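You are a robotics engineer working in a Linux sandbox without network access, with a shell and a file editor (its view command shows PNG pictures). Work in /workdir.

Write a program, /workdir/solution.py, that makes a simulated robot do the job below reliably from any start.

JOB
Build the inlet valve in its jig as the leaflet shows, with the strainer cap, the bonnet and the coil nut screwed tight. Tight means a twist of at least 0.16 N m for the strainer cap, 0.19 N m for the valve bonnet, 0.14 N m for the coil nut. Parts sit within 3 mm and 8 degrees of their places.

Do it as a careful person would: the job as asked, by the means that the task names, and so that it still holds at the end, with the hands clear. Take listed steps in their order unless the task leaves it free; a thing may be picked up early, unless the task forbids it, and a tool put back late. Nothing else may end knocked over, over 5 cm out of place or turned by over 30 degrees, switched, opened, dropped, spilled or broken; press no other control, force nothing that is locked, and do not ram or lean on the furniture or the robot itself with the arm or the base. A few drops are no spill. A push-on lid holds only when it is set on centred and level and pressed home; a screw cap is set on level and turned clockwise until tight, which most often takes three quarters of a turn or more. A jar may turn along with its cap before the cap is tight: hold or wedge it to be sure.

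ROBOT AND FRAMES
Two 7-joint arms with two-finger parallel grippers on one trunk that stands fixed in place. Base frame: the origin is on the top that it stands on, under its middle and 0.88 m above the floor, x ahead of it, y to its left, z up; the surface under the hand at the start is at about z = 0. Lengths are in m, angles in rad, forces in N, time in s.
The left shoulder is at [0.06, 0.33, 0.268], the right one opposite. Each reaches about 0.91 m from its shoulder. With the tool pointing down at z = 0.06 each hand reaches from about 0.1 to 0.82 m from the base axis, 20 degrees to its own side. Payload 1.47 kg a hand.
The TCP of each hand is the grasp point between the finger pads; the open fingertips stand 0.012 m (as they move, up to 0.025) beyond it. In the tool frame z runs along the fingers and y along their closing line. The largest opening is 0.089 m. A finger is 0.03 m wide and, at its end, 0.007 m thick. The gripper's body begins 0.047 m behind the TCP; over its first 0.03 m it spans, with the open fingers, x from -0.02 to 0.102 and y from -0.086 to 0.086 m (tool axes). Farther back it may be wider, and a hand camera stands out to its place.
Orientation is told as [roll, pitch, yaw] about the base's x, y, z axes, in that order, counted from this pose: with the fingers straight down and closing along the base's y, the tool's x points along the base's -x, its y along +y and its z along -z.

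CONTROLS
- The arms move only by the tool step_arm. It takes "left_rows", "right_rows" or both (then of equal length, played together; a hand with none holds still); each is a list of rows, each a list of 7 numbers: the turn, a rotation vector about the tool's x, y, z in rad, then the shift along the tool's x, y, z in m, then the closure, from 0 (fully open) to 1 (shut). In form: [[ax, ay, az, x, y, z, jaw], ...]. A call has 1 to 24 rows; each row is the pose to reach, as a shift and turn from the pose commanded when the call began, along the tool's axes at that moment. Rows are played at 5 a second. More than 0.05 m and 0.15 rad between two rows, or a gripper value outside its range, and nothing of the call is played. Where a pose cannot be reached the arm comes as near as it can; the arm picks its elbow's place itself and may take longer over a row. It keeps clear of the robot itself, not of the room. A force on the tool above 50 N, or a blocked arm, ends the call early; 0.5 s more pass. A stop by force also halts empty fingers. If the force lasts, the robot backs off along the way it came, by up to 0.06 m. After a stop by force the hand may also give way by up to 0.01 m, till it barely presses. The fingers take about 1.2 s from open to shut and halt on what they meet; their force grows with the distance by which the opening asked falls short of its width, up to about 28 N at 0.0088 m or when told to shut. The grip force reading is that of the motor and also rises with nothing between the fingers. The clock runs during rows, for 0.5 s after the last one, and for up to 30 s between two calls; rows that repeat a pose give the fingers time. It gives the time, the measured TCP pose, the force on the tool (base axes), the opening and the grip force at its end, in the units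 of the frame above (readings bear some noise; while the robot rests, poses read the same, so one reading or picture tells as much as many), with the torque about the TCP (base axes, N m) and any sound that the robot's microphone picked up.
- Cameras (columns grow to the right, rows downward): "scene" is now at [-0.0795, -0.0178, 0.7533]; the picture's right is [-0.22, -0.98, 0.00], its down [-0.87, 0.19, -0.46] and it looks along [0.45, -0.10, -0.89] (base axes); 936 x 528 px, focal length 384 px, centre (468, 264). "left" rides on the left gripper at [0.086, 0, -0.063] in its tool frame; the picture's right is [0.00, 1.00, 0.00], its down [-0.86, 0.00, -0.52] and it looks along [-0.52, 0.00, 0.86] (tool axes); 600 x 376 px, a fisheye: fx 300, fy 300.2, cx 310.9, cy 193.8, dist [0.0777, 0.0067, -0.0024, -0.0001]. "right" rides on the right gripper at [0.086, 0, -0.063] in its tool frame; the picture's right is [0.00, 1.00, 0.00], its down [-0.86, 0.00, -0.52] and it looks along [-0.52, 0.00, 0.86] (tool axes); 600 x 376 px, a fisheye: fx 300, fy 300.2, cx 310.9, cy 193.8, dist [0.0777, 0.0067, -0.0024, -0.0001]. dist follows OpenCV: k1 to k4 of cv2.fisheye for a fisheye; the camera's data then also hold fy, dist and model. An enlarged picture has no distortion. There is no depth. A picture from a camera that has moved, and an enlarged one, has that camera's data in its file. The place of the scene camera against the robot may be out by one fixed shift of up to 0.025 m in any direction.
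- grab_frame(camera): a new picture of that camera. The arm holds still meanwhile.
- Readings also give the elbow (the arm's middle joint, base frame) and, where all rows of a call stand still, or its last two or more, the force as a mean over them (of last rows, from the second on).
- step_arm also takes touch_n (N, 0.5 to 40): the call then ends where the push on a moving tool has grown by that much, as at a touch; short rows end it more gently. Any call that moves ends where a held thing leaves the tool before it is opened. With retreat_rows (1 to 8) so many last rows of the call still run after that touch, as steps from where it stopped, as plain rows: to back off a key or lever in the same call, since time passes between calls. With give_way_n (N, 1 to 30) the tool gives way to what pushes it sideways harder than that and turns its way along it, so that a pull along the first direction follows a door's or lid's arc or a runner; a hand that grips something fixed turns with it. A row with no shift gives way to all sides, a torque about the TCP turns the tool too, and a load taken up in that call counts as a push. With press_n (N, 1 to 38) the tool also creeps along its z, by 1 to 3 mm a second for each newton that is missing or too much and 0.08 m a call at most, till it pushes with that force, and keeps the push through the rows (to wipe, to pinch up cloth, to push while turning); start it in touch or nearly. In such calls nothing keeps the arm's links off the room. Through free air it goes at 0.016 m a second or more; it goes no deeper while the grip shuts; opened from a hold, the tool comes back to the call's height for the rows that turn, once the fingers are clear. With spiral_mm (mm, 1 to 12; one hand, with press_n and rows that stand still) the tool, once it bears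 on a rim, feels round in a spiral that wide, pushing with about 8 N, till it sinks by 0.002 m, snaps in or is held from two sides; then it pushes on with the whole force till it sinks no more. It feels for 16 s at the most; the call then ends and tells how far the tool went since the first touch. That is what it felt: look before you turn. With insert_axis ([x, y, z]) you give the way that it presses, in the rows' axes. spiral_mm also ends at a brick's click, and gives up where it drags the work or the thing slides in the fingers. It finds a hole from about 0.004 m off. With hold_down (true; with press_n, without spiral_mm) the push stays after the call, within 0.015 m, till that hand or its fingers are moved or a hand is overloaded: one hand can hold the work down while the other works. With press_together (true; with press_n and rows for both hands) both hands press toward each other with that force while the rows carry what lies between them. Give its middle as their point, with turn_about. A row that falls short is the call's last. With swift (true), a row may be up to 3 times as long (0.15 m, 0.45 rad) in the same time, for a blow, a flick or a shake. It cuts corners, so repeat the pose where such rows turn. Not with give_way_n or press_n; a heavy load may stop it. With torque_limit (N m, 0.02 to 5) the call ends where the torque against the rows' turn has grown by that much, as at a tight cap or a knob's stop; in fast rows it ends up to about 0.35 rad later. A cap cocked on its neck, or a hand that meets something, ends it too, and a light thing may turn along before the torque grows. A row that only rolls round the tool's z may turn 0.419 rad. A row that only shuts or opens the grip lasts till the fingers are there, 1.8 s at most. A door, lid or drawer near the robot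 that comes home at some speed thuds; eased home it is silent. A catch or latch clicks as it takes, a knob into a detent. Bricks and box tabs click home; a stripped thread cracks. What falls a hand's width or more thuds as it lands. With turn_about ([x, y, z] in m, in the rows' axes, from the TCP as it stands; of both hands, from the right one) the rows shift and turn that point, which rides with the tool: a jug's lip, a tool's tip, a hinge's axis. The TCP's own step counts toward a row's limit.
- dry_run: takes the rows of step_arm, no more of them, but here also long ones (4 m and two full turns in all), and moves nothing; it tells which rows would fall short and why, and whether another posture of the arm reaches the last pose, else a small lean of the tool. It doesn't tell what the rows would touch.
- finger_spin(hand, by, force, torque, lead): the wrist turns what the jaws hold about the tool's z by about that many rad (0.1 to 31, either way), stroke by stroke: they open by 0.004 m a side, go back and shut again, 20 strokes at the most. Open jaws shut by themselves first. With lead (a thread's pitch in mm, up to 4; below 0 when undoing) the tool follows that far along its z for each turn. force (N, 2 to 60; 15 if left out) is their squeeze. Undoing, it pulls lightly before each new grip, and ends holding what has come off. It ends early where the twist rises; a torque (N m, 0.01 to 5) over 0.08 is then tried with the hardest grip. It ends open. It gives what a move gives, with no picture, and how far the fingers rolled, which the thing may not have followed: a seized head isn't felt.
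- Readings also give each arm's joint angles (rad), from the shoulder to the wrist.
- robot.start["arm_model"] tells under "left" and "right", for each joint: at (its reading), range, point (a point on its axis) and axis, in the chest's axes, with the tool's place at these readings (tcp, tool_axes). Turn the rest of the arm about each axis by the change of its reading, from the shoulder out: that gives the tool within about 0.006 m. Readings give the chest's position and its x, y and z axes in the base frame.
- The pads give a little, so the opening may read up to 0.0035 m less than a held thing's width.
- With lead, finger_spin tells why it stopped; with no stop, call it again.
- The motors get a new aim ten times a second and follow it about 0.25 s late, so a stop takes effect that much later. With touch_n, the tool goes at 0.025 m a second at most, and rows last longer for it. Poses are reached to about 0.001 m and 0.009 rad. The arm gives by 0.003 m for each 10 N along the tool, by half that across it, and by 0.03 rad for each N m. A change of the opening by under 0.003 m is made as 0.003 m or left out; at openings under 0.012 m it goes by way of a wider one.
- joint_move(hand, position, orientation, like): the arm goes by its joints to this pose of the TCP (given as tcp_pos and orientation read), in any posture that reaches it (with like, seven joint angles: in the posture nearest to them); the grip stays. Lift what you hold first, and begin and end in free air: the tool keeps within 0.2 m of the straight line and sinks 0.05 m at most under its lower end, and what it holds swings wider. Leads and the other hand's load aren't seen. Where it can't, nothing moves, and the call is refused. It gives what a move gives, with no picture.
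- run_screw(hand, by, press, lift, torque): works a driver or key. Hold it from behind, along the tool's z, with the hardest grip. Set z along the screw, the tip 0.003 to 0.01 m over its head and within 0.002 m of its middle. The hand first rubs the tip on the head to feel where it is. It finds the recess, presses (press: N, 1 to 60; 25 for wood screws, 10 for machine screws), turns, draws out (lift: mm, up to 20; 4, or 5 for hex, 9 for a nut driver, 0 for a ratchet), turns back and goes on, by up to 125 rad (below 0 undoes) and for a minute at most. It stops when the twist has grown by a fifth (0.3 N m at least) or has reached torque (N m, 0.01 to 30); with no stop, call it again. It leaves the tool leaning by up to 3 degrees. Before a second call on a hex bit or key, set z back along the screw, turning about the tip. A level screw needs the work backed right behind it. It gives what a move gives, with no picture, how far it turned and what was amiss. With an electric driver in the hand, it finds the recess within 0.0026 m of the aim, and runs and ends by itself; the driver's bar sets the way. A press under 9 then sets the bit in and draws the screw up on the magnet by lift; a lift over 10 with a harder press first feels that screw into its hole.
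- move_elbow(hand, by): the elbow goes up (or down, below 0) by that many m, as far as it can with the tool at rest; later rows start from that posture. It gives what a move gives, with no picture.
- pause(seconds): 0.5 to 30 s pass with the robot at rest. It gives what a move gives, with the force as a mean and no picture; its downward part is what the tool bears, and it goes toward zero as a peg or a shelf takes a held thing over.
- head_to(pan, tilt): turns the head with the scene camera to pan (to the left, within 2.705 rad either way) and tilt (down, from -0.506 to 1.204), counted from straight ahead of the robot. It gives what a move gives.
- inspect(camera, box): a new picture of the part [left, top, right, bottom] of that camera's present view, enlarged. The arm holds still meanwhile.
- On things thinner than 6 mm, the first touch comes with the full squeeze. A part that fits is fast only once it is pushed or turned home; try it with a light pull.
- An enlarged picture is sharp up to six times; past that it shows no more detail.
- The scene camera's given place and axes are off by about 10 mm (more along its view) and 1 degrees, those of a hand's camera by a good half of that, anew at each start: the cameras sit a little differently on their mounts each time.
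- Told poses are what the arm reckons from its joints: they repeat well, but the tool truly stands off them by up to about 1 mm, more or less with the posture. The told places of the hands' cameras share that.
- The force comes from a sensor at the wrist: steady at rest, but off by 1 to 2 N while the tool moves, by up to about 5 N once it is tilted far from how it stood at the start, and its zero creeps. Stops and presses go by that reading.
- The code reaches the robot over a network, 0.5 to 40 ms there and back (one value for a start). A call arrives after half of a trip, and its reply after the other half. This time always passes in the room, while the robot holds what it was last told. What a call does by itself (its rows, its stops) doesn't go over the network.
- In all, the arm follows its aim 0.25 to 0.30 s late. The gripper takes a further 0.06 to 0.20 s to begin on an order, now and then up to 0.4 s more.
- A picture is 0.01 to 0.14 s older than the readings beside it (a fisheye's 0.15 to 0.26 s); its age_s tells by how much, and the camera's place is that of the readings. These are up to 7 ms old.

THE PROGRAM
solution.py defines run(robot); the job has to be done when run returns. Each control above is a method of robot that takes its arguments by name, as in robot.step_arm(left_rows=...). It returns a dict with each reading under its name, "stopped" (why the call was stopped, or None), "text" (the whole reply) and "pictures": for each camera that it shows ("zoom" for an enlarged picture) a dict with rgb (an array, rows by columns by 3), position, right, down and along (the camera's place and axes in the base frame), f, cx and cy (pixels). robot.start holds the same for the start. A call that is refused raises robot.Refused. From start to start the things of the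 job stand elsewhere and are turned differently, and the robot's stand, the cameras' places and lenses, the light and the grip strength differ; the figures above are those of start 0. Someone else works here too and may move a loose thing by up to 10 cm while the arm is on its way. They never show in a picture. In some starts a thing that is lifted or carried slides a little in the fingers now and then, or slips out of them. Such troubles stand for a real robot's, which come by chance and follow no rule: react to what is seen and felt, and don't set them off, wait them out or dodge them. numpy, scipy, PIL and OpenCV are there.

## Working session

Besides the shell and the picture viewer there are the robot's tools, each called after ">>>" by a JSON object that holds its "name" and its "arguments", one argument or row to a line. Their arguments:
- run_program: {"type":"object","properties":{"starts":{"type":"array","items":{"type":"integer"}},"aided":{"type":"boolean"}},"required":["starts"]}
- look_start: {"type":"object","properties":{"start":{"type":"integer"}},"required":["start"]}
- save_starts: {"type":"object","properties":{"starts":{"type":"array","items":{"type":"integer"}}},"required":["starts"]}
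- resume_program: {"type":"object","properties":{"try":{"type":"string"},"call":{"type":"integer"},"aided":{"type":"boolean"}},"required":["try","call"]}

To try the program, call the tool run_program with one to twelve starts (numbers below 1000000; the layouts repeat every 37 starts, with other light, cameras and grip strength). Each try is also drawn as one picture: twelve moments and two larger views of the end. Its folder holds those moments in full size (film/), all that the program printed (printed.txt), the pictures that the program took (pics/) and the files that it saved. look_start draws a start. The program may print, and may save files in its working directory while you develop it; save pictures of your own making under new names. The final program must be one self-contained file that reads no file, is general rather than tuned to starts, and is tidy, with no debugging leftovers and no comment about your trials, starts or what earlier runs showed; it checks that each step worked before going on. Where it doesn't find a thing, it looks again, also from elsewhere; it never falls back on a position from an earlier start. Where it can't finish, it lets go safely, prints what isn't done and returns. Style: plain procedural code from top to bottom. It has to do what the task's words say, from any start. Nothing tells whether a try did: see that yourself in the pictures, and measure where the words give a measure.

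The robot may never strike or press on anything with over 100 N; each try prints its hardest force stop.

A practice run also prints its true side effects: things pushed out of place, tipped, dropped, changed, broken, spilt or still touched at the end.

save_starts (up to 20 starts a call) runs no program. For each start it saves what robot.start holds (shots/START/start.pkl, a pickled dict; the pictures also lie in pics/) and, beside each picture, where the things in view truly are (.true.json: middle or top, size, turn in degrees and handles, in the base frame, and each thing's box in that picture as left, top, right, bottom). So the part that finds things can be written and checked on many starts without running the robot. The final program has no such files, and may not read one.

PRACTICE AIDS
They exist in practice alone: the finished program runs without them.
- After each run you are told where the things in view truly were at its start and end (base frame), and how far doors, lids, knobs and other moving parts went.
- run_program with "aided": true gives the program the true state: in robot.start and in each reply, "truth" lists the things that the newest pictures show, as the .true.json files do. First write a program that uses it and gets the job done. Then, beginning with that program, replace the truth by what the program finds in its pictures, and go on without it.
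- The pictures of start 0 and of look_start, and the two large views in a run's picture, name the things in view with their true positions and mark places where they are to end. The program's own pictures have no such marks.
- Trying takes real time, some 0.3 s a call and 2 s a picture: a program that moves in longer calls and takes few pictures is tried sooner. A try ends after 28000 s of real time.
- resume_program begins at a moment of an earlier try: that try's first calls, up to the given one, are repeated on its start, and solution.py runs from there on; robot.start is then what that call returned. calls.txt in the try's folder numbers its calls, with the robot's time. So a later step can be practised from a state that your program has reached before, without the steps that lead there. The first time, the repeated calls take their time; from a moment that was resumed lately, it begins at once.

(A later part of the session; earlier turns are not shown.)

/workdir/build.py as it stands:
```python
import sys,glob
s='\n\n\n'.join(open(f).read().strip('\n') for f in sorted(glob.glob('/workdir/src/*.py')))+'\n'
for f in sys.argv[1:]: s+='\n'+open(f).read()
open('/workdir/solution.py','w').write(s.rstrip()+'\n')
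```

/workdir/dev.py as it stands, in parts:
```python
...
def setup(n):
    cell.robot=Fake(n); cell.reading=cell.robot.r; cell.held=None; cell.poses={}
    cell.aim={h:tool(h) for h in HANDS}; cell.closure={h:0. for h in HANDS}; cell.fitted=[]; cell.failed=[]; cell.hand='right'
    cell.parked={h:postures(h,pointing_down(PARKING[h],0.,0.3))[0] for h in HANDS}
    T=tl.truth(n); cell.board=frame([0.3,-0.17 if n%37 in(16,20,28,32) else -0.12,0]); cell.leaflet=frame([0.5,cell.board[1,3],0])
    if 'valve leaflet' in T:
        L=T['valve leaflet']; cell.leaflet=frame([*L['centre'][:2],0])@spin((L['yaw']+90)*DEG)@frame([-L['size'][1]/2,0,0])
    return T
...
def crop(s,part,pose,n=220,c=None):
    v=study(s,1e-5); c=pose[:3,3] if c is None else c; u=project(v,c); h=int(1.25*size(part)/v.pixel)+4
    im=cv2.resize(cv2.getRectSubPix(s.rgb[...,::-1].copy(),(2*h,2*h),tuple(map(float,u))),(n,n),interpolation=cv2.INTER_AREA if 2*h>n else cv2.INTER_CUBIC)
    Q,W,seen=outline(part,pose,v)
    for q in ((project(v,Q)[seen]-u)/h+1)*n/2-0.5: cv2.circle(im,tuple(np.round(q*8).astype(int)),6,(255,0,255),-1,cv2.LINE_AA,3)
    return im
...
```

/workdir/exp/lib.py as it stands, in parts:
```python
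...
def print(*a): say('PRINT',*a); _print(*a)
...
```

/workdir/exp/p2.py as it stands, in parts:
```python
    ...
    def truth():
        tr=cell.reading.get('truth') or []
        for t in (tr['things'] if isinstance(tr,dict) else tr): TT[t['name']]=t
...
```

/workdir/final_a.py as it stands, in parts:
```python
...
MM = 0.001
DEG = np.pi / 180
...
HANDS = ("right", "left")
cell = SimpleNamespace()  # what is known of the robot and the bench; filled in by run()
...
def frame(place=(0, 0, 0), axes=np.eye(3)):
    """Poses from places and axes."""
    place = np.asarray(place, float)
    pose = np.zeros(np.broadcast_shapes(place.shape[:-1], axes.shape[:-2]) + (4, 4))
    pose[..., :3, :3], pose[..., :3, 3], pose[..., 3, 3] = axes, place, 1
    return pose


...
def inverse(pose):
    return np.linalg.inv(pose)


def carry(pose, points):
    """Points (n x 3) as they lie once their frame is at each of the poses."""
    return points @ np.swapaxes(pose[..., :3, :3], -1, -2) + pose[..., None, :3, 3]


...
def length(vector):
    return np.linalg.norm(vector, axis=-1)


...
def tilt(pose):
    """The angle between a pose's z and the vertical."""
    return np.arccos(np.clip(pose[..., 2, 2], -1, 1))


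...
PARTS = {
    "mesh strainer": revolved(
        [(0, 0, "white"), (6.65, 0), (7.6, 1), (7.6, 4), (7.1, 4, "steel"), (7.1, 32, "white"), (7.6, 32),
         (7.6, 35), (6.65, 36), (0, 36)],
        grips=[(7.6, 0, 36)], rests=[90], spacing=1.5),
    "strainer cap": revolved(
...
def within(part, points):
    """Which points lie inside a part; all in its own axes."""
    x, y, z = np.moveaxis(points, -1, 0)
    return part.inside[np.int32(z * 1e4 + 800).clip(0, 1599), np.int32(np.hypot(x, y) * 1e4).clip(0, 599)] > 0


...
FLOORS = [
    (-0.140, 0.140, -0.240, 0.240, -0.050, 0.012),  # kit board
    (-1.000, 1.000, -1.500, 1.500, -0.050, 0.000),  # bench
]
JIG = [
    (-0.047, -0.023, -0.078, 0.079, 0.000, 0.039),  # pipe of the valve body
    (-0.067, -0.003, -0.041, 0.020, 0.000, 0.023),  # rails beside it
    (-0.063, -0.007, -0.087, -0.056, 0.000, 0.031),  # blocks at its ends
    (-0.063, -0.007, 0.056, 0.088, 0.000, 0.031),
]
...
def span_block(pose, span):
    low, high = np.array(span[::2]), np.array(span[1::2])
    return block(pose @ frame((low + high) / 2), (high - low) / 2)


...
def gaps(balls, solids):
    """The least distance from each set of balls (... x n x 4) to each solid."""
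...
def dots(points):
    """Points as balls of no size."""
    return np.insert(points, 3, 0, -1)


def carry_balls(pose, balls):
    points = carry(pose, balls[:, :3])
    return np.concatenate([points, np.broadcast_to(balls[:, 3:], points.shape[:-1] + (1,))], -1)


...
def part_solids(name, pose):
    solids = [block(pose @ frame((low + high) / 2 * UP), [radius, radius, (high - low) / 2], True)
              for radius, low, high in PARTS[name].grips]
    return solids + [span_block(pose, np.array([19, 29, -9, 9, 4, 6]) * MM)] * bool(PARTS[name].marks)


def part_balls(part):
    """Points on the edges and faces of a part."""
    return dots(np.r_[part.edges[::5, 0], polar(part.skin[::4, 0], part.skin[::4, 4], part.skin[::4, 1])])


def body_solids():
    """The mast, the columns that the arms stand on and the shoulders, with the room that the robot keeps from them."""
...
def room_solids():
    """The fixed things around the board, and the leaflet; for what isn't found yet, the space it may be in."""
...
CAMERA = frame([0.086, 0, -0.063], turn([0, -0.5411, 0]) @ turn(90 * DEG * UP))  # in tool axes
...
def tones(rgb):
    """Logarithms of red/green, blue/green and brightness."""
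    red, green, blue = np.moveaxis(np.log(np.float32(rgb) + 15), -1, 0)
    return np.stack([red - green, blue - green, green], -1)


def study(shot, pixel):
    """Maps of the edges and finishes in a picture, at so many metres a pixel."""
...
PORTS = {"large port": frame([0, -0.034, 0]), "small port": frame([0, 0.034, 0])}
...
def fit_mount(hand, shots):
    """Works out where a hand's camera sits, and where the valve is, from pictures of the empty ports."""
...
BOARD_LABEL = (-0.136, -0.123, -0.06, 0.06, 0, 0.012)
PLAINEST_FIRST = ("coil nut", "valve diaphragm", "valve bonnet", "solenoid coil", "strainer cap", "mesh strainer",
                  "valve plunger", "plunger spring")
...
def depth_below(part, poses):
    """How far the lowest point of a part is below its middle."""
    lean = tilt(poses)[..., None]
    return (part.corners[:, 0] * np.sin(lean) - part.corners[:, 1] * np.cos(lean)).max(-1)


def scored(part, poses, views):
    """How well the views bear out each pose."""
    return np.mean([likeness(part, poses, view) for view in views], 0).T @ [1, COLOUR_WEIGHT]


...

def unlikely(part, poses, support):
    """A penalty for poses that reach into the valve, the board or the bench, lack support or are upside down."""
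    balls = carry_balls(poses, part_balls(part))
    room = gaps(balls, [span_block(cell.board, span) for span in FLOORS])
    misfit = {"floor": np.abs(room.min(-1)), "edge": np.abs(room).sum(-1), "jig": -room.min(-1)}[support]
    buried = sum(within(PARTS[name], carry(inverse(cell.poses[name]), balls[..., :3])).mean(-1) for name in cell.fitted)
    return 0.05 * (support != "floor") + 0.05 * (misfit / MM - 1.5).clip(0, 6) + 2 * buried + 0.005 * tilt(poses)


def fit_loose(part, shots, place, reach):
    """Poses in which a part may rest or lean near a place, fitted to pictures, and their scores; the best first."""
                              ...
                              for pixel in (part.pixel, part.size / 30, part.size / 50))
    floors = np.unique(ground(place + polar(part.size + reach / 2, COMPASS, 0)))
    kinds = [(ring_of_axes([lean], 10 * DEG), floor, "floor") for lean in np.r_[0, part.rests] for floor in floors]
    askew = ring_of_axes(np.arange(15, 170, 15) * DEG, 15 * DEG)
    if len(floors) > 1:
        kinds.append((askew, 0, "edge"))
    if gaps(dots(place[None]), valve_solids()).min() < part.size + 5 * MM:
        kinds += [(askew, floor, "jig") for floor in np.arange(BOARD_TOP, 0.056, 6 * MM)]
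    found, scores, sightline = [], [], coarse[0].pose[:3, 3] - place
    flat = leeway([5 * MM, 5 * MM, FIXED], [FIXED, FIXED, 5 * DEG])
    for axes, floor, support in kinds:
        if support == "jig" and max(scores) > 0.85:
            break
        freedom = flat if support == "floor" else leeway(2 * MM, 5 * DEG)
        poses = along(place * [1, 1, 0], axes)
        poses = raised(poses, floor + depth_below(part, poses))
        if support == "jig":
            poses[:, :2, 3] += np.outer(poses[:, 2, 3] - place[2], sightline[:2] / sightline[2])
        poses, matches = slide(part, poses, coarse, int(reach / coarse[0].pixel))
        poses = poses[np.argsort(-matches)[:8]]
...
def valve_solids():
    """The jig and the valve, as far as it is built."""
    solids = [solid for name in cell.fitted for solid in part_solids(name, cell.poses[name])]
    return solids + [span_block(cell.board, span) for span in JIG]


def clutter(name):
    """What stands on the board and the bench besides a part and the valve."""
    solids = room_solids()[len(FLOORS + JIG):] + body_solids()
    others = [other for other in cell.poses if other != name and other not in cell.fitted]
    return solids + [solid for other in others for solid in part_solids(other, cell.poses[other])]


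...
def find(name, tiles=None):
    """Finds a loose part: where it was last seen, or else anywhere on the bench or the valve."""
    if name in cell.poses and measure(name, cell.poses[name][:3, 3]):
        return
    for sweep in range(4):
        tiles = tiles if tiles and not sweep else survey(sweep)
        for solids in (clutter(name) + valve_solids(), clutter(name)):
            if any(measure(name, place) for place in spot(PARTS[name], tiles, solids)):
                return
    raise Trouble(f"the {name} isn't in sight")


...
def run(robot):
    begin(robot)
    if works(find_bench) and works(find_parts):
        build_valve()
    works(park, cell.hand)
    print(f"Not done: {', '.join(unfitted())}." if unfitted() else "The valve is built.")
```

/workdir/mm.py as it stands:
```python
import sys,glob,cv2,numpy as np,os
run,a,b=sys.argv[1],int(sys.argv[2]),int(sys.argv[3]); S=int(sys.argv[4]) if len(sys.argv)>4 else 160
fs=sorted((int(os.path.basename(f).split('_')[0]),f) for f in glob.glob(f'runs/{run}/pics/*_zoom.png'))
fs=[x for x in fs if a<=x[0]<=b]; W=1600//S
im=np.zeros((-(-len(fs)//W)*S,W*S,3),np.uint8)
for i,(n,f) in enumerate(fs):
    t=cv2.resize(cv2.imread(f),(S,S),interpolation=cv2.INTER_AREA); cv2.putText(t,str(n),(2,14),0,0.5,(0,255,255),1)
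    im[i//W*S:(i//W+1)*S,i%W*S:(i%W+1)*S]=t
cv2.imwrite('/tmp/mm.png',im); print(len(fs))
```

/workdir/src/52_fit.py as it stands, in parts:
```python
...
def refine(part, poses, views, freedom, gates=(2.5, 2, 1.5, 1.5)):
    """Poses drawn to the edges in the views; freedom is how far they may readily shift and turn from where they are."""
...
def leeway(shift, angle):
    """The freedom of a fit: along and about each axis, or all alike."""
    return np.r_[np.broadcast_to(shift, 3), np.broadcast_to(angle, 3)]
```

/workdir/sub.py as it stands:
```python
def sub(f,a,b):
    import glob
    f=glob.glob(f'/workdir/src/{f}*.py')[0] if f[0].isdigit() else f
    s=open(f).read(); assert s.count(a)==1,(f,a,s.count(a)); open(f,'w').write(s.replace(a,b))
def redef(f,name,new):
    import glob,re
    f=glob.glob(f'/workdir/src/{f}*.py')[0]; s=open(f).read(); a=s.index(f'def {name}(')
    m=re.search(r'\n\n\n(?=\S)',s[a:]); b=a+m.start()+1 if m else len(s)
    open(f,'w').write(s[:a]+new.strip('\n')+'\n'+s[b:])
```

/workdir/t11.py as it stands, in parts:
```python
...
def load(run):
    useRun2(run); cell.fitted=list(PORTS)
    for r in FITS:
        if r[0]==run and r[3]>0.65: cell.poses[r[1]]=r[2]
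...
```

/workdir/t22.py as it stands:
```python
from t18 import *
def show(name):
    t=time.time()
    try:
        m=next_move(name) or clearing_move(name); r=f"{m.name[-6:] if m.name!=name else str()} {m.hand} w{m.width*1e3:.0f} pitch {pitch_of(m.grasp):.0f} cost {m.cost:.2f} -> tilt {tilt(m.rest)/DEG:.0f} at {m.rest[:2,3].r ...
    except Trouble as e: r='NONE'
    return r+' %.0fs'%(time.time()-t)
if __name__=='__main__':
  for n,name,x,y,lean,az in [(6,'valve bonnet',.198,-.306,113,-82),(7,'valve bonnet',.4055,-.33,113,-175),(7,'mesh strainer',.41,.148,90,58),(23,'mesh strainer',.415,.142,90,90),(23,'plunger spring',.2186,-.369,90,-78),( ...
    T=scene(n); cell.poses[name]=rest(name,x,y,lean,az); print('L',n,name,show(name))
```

View /tmp/mm2.png

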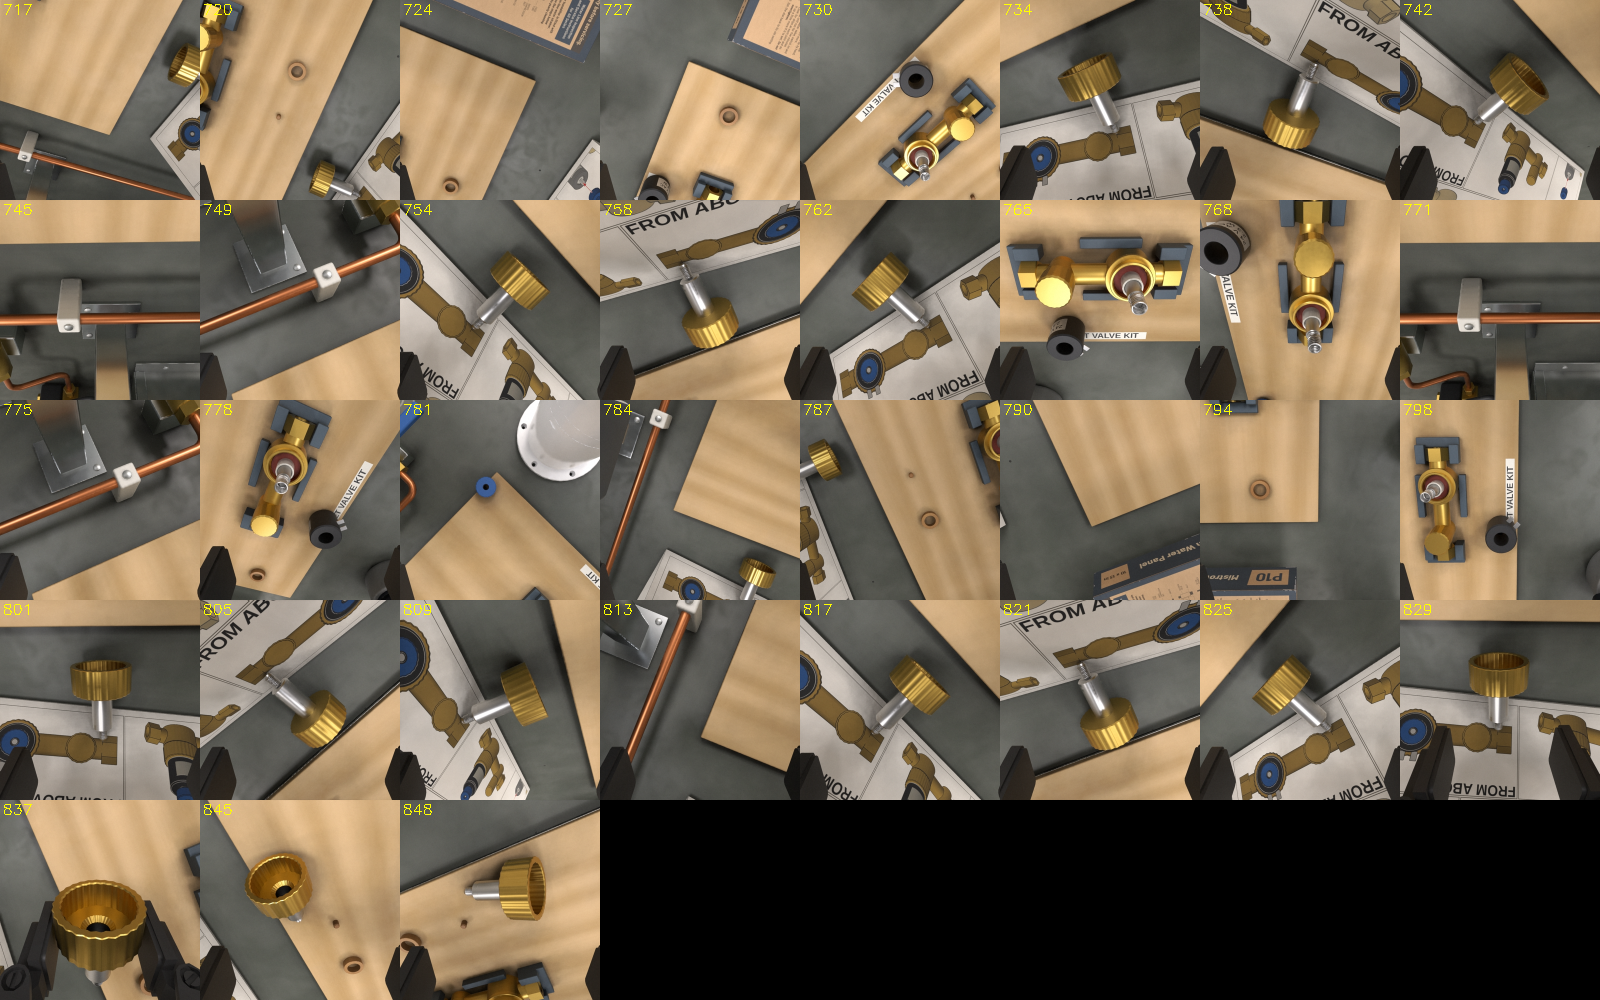

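```bash
cd /workdir; cat t18.py | head -30; cat > plain.py <<'EOF'
from t22 import *
import os
def loadplain(run):
    """shots of a plain run by picture number; hand from zoom order guess"""
    out={}
    for f in glob.glob(f'/workdir/runs/{run}/pics/*_zoom.json'):
        j=json.load(open(f)); n=int(os.path.basename(f).split('_')[0])
        A=np.array([j['right'],j['down'],j['along']]).T; u,_,vt=np.linalg.svd(A); C=frame(j['position'],u@vt)
        rng=(C[2,3]-0.025)/-C[2,2]
        out[n]=NS(hand=None,tool=C@inverse(CAMERA),rgb=cv2.imread(f[:-5]+'.png')[...,::-1].copy(),focal=j['f'],centre=np.array([j['cx'],j['cy']]),range=rng,target=C[:3,3]+rng*C[:3,2],screens=[],n=n)
    return dict(sorted(out.items()))
def calplain(run):
    S=loadplain(run); n=int(run.split('start')[1]); setup(n%37); L=list(S.values())
    cell.fitted=list(PORTS); cell.mount={h:CAMERA for h in HANDS}
    for h,sh in (('left',L[2:8]),('right',L[8:14])):
        for s in sh: s.hand=h
        cell.wood[h]=np.median([tones(s.rgb[::8,::8]) for s in sh],(0,1,2)); print(h,fit_mount(h,sh))
    return S
EOF
cat > t62.py <<'EOF'
from plain import *
S=calplain('046_start2007'); part=PARTS['valve bonnet']
print(cell.leaflet)
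ims=[]
for grp,h in (((419,423,427),'left'),((451,454,458),'left'),((524,528,533),'left'),((577,580,584),'left'),((609,613,617),'right'),((664,669,673),'right'),((734,738,742),'right'),((801,805,809),'right'),((817,821,825),'right')):
    sh=[S[n] for n in grp]
    for s in sh: s.hand=h
    place=np.mean([s.target for s in sh],0); t=time.time()
    P,sc=fit_loose(part,sh,place,0.6*part.size+0.01)
    print(grp,place,P[0,:3,3],'tilt %.1f sc %.2f'%(tilt(P[0])/DEG,sc[0]),'%.1fs'%(time.time()-t))
    v=[study(s,part.size/50) for s in sh]; Q=P[:6]
    for _ in range(3): Q=refine(part,Q,v,leeway(3*MM,5*DEG))
    q=scored(part,Q,v); Q=Q[q.argmax()]; print('   free',Q[:3,3],'tilt %.1f sc %.2f low %.1f'%(tilt(Q)/DEG,q.max(),(Q[2,3]-depth_below(part,Q))*1e3))
    ims+=[crop(s,part,P[0],260) for s in sh]+[crop(s,part,Q,260) for s in sh]
cv2.imwrite('/tmp/mm.png',np.vstack([np.hstack(ims[i:i+6]) for i in (0,24,48)]))
EOF
python3 t62.py
```

```text
from dev import *
def pitch_of(T): return np.arctan2(T[2,0],-T[2,2])/DEG
def rest(name,x,y,lean,az):
    P=along([x,y,0],polar(np.sin(lean*DEG),az*DEG,np.cos(lean*DEG)))
    return raised(P,ground(P[:3,3])+depth_below(PARTS[name],P))
def scene(n):
    T=setup(n); cell.fitted=list(PORTS); cell.poses.update({k:cell.board@VALVE@v for k,v in PORTS.items()}); return T
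def why(name):
    P=cell.poses[name]; sol=obstacles('right',[name])
    tools,widths,costs=grasps(name,sol); print(name,P[:3,3],'grasps',len(tools))
    if not len(tools): return
    held=inverse(tools)@P; sc=settings(name,held,widths,upright_tilts(name))[1]; sl=settings(name,held,widths,PARTS[name].rests[:1])[1]
    key=np.c_[tools[:,:3,2],tools[:,:3,0],widths].round(2)+0.0; o=(costs+np.minimum(sc,5)).argsort(); o=o[np.unique(key[o],axis=0,return_index=True)[1]]
    for w in np.unique(widths):
      for sgn in (1,-1):
        k=[i for i in o if widths[i]==w and np.sign(tools[i,:3,1]@np.cross(UP,P[:3,2]))==sgn]; k.sort(key=lambda i:pitch_of(tools[i]))
        if not k: continue
        s=f' w{w*1e3:.0f} s{sgn:+d} '
        for h in HANDS:
            solids=obstacles(h,[name]); r=arm_room(h,tools[k],w,solids)
            q,ok=postures(h,tools[k]); g=arm_gaps(h,q,solids,hand_balls(w+SLACK))
            print(s,h[0],' '.join(f"{pitch_of(tools[i]):.0f}{'U' if sc[i]<9 else 'L' if sl[i]<9 else '-'}:"+(f"{x*1e3:.0f}" if x>0.002 else 'ik' if not a else f"#{gg.argmin()%(len(solids)+2)}{'f' if gg.argmin()>len(solids)+1 else ''}") for i,x,a,gg in zip(k,r,ok,g)))
if __name__=='__main__':
    for n,name,x,y,lean,az in [(6,'valve bonnet',.198,-.306,113,-82),(7,'valve bonnet',.4055,-.33,113,4),(7,'mesh strainer',.41,.148,90,58),(23,'plunger spring',.2186,-.369,90,None),(35,'plunger spring',.312,-.388,90,None)]:
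        T=scene(n)
        for r in pickle.load(open('fits.pkl','rb')):
            if int(r[0][9:])%37==n and r[1]==name: az=np.arctan2(r[2][1,2],r[2][0,2])/DEG; print('fit az',az,tilt(r[2])/DEG)
        cell.poses[name]=rest(name,x,y,lean,az); why(name)
left 0.0002873003032393028
right 5.966957739219186e-05
[[ 1.    0.    0.    0.5 ]
 [ 0.    1.    0.   -0.12]
 [ 0.    0.    1.    0.  ]
 [ 0.    0.    0.    1.  ]]
(419, 423, 427) [ 0.4972 -0.1971  0.025 ] [ 0.5008 -0.2129  0.0247] tilt 90.0 sc 0.64 8.1s
   free [ 0.5031 -0.2128  0.0304] tilt 80.5 sc 0.95 low 0.1
(451, 454, 458) [ 0.4975 -0.1967  0.025 ] [ 0.5013 -0.2127  0.0247] tilt 90.0 sc 0.62 7.8s
   free [ 0.5029 -0.2127  0.0304] tilt 80.7 sc 0.95 low 0.3
(524, 528, 533) [ 0.498  -0.2095  0.025 ] [ 0.5007 -0.2126  0.0247] tilt 90.0 sc 0.64 7.3s
   free [ 0.5028 -0.2127  0.0302] tilt 80.5 sc 0.97 low -0.0
(577, 580, 584) [ 0.4969 -0.2112  0.025 ] [ 0.5011 -0.2119  0.0247] tilt 90.0 sc 0.62 7.6s
   free [ 0.5029 -0.2128  0.0304] tilt 80.5 sc 0.94 low 0.2
(609, 613, 617) [ 0.4999 -0.2132  0.025 ] [ 0.5035 -0.2124  0.0303] tilt 80.6 sc 0.65 7.4s
   free [ 0.5035 -0.2123  0.0303] tilt 80.6 sc 1.01 low 0.1
(664, 669, 673) [ 0.502  -0.2091  0.025 ] [ 0.5018 -0.213   0.0247] tilt 90.0 sc 0.63 2.8s
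   free [ 0.5034 -0.2124  0.0305] tilt 80.8 sc 0.97 low 0.5
(734, 738, 742) [ 0.5045 -0.2096  0.025 ] [ 0.5013 -0.213   0.0247] tilt 90.0 sc 0.62 2.7s
   free [ 0.5033 -0.2125  0.0305] tilt 80.8 sc 0.95 low 0.4
(801, 805, 809) [ 0.4987 -0.2113  0.025 ] [ 0.5034 -0.2126  0.0305] tilt 80.7 sc 0.66 7.8s
   free [ 0.5034 -0.2125  0.0305] tilt 80.8 sc 1.02 low 0.4
(817, 821, 825) [ 0.5009 -0.2122  0.025 ] [ 0.5033 -0.2123  0.0304] tilt 80.5 sc 0.69 7.8s
   free [ 0.5033 -0.2123  0.0304] tilt 80.5 sc 1.04 low 0.2
```

View /tmp/mm.png

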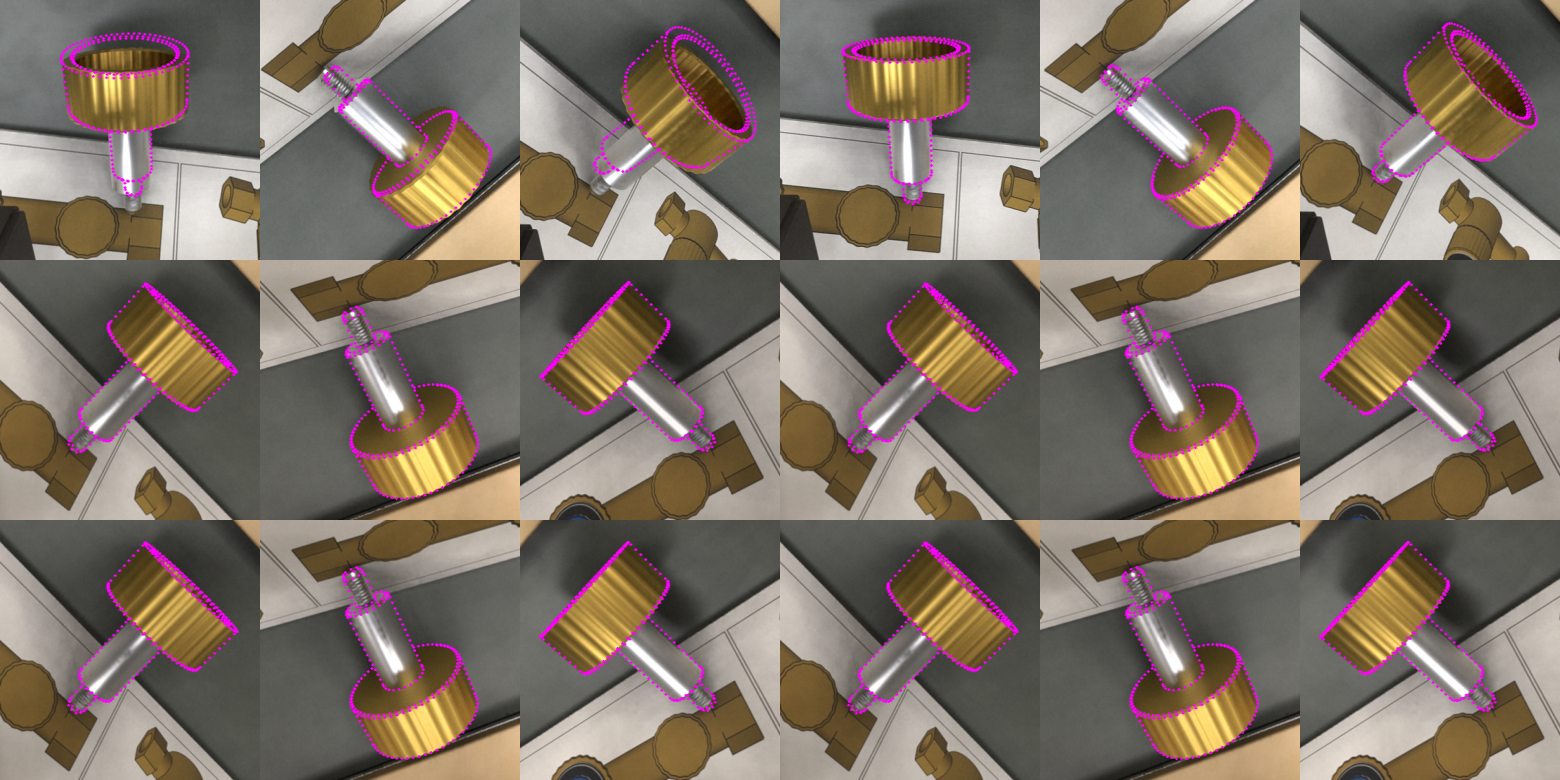

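```bash
cd /workdir; nproc; free -g | head -2; cat > e5.py <<'EOF'
from sub import *
redef('60','unlikely','''def unlikely(part, poses, support):
    """A penalty for poses that reach into the valve, the board or the bench, lack support or are upside down."""
    balls = carry_balls(poses, part_balls(part))
    room = gaps(balls, [span_block(cell.board, span) for span in FLOORS])
    misfit = {"edge": np.abs(room).sum(-1), "jig": -room.min(-1)}.get(support, np.abs(room.min(-1)))
    buried = sum(within(PARTS[name], carry(inverse(cell.poses[name]), balls[..., :3])).mean(-1) for name in cell.fitted)
    return SUPPORTS[support] + 0.05 * (misfit / MM - 1.5).clip(0, 6) + 2 * buried + 0.005 * tilt(poses)
''')
sub('60','''PLAINEST_FIRST = (''','''# What a part may rest on, and how unusual that is: a level floor, the board's edge, the jig, or a floor and a prop.
SUPPORTS = {"floor": 0, "edge": 0.05, "jig": 0.05, "prop": 0.12}
PLAINEST_FIRST = (''')
sub('60','''    found, scores, sightline''','''    if gaps(dots(place[None]), clutter()).min() < part.size + 5 * MM:
        kinds += [(askew, floor, "prop") for floor in floors]
    found, scores, sightline''')
sub('60','''        if support == "jig" and max(scores) > 0.85:''','''        if support in ("jig", "prop") and max(scores) > 0.85:''')
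redef('60','clutter','''def clutter():
    """What is known to stand on the board and the bench besides the valve."""
    solids = room_solids()[len(FLOORS + JIG):] + body_solids()
    loose = [name for name in cell.poses if name not in cell.fitted]
    return solids + [solid for name in loose for solid in part_solids(name, cell.poses[name])]
''')
sub('60','''(clutter(name) + valve_solids(), clutter(name))''','''(clutter() + valve_solids(), clutter())''')
EOF
python3 e5.py; grep -n "clutter" src/*.py; python3 t62.py | grep -v free
cat > t63.py <<'EOF'
from t22 import *
import os,multiprocessing as mp
cv2.setNumThreads(1)
def job(d):
    run=d[5:]; out=[]
    try: S=pickle.load(open(d+'/shots.pkl','rb')); cal=pickle.load(open(d+'/cal.pkl','rb'))
    except Exception: return out
    setup(int(run.split('start')[1])%37); cell.board,cell.leaflet,cell.mount,cell.wood=cal[:4]
    grp=[]
    for s in S+[None]:
        if grp and (s is None or s.tag!=grp[0].tag or length(s.target-grp[0].target)>1e-9 or len(grp)==3):
            name=grp[0].tag[2:]; part=PARTS[name]; t=grp[-1].truth.get(name); place=grp[0].target
            cell.poses=dict(grp[0].poses); cell.fitted=list(grp[0].fitted); cell.poses.pop(name,None)
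            if gaps(dots(place[None]),clutter()).min()<part.size+5*MM:
                for g in grp: g.rgb=cv2.imdecode(g.rgb,1); g.screens=[]
                SUPPORTS['prop']=0.12; P,sc=fit_loose(part,grp,place,0.6*part.size+0.01)
                if sc[0]<0.99:
                    SUPPORTS['prop']=9; P0,sc0=fit_loose(part,grp,place,0.6*part.size+0.01)
                else: P0,sc0=P,sc
                err=lambda P: length(np.array(t['centre'])-P[:3,3]) if t else -1
                out.append((run,round(grp[0].t),name,len(grp),round(float(sc0[0]),2),round(float(sc[0]),2),round(err(P0[0])*1e3),round(err(P[0])*1e3),round(tilt(P0[0])/DEG),round(tilt(P[0])/DEG),t and t['tilt']))
            grp=[]
        if s is not None and s.tag.startswith('m:'): grp.append(s)
    return out
if __name__=='__main__':
    ds=sorted(glob.glob('runs/02[8-9]*')+glob.glob('runs/03*'))
    R=[]
    with mp.Pool(int(sys.argv[1])) as p:
        for o in p.imap_unordered(job,ds): R+=o
    pickle.dump(R,open('prop.pkl','wb')); print(len(R))
    for r in sorted(R):
        if r[5]>r[4]+0.005: print(r)
EOF
```

```text
2
               total        used        free      shared  buff/cache   available
Mem:               3           0           3           0           0           3
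src/60_search.py:75:    if gaps(dots(place[None]), clutter()).min() < part.size + 5 * MM:
src/60_search.py:106:def clutter():
src/60_search.py:195:        for solids in (clutter() + valve_solids(), clutter()):
left 0.0002873003032393028
right 5.966957739219186e-05
[[ 1.    0.    0.    0.5 ]
 [ 0.    1.    0.   -0.12]
 [ 0.    0.    1.    0.  ]
 [ 0.    0.    0.    1.  ]]
(419, 423, 427) [ 0.4972 -0.1971  0.025 ] [ 0.503  -0.2128  0.0304] tilt 80.5 sc 0.82 10.9s
(451, 454, 458) [ 0.4975 -0.1967  0.025 ] [ 0.5029 -0.2126  0.0304] tilt 80.7 sc 0.82 11.4s
(524, 528, 533) [ 0.498  -0.2095  0.025 ] [ 0.5028 -0.2128  0.0302] tilt 80.4 sc 0.85 11.7s
(577, 580, 584) [ 0.4969 -0.2112  0.025 ] [ 0.5029 -0.2127  0.0304] tilt 80.5 sc 0.82 12.6s
(609, 613, 617) [ 0.4999 -0.2132  0.025 ] [ 0.5035 -0.2124  0.0303] tilt 80.6 sc 0.88 9.3s
(664, 669, 673) [ 0.502  -0.2091  0.025 ] [ 0.5034 -0.2124  0.0305] tilt 80.8 sc 0.84 5.0s
(734, 738, 742) [ 0.5045 -0.2096  0.025 ] [ 0.5033 -0.2125  0.0305] tilt 80.8 sc 0.83 5.0s
(801, 805, 809) [ 0.4987 -0.2113  0.025 ] [ 0.5034 -0.2126  0.0305] tilt 80.7 sc 0.89 9.3s
(817, 821, 825) [ 0.5009 -0.2122  0.025 ] [ 0.5033 -0.2123  0.0304] tilt 80.5 sc 0.92 9.1s
```

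```bash
cd /workdir; ls t63.py; grep -c '"prop"' src/60_search.py; OMP_NUM_THREADS=1 OPENBLAS_NUM_THREADS=1 python3 t63.py 2
```

```text
t63.py
3
198
('031_start1117', 215, 'mesh strainer', 1, 0.35, 0.55, 186, 184, 90, 45, 90)
('031_start1117', 224, 'mesh strainer', 1, 0.38, 0.49, 320, 329, 0, 124, 90)
('031_start1117', 256, 'mesh strainer', 2, 0.45, 0.46, 240, 243, 0, 31, 90)
('031_start1117', 280, 'mesh strainer', 1, 0.36, 0.54, 184, 186, 90, 127, 90)
('031_start1117', 362, 'mesh strainer', 1, 0.51, 0.63, 397, 383, 90, 46, 90)
('034_start1122', 303, 'mesh strainer', 1, 0.47, 0.64, 216, 214, 90, 29, 90)
('034_start1140', 658, 'plunger spring', 1, 0.53, 0.55, 382, 390, 90, 33, 14)
('034_start1140', 665, 'plunger spring', 1, 0.34, 0.38, 415, 402, 90, 150, 14)
('037_start1137', 148, 'valve bonnet', 1, 0.51, 0.55, 477, 473, 113, 104, 90)
('037_start1137', 197, 'valve bonnet', 1, 0.52, 0.55, 476, 473, 113, 104, 90)
('037_start1137', 1282, 'valve bonnet', 1, 0.4, 0.44, 482, 482, 98, 98, 90)
('037_start1137', 1650, 'valve bonnet', 1, 0.39, 0.47, 476, 451, 113, 149, 90)
('037_start1137', 1705, 'valve bonnet', 1, 0.4, 0.46, 476, 451, 113, 149, 90)
('038_start1151', 150, 'valve bonnet', 1, 0.34, 0.42, 97, 95, 113, 66, 113)
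('038_start1151', 157, 'valve bonnet', 1, 0.38, 0.43, 449, 449, 90, 97, 113)
('038_start1151', 207, 'valve bonnet', 1, 0.34, 0.37, 105, 119, 55, 55, 113)
('038_start1151', 213, 'valve bonnet', 1, 0.39, 0.43, 448, 447, 90, 97, 113)
('038_start1172', 1474, 'valve plunger', 2, 0.49, 0.57, 436, 468, 0, 114, 180)
('039_start1210', 278, 'plunger spring', 1, 0.55, 0.58, 342, 359, 90, 18, 0)
('039_start1210', 288, 'plunger spring', 1, 0.31, 0.37, 387, 365, 90, 47, 0)
('039_start1213', 668, 'valve plunger', 1, 0.54, 0.55, 58, 77, 180, 137, 90)
('039_start1218', 645, 'valve plunger', 1, 0.48, 0.65, 240, 230, 180, 150, 90)
('039_start1218', 688, 'valve plunger', 1, 0.45, 0.51, 587, 563, 90, 102, 90)
('039_start1218', 902, 'valve plunger', 1, 0.46, 0.52, 585, 563, 90, 102, 90)
('039_start1218', 1176, 'valve plunger', 1, 0.54, 0.6, 659, 650, 90, 32, 90)
('039_start1218', 1934, 'valve plunger', 1, 0.53, 0.54, 659, 673, 90, 34, 90)
```

```bash
cd /workdir; python3 build.py; python3 lint.py | grep -v "undefined \[\]"; awk 'length>120 {print FNR": "$0}' solution.py; grep finger_spin runs/046_start2002/calls.txt; python3 mm.py 046_start2002 440 560 200
```

```text
unused top ['run']
3 blank []
211 407.1 s finger_spin
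213 459.4 s finger_spin
411 867.3 s finger_spin
413 920.1 s finger_spin
536 1162.4 s finger_spin
538 1227.3 s finger_spin
540 1279.8 s finger_spin
26
```

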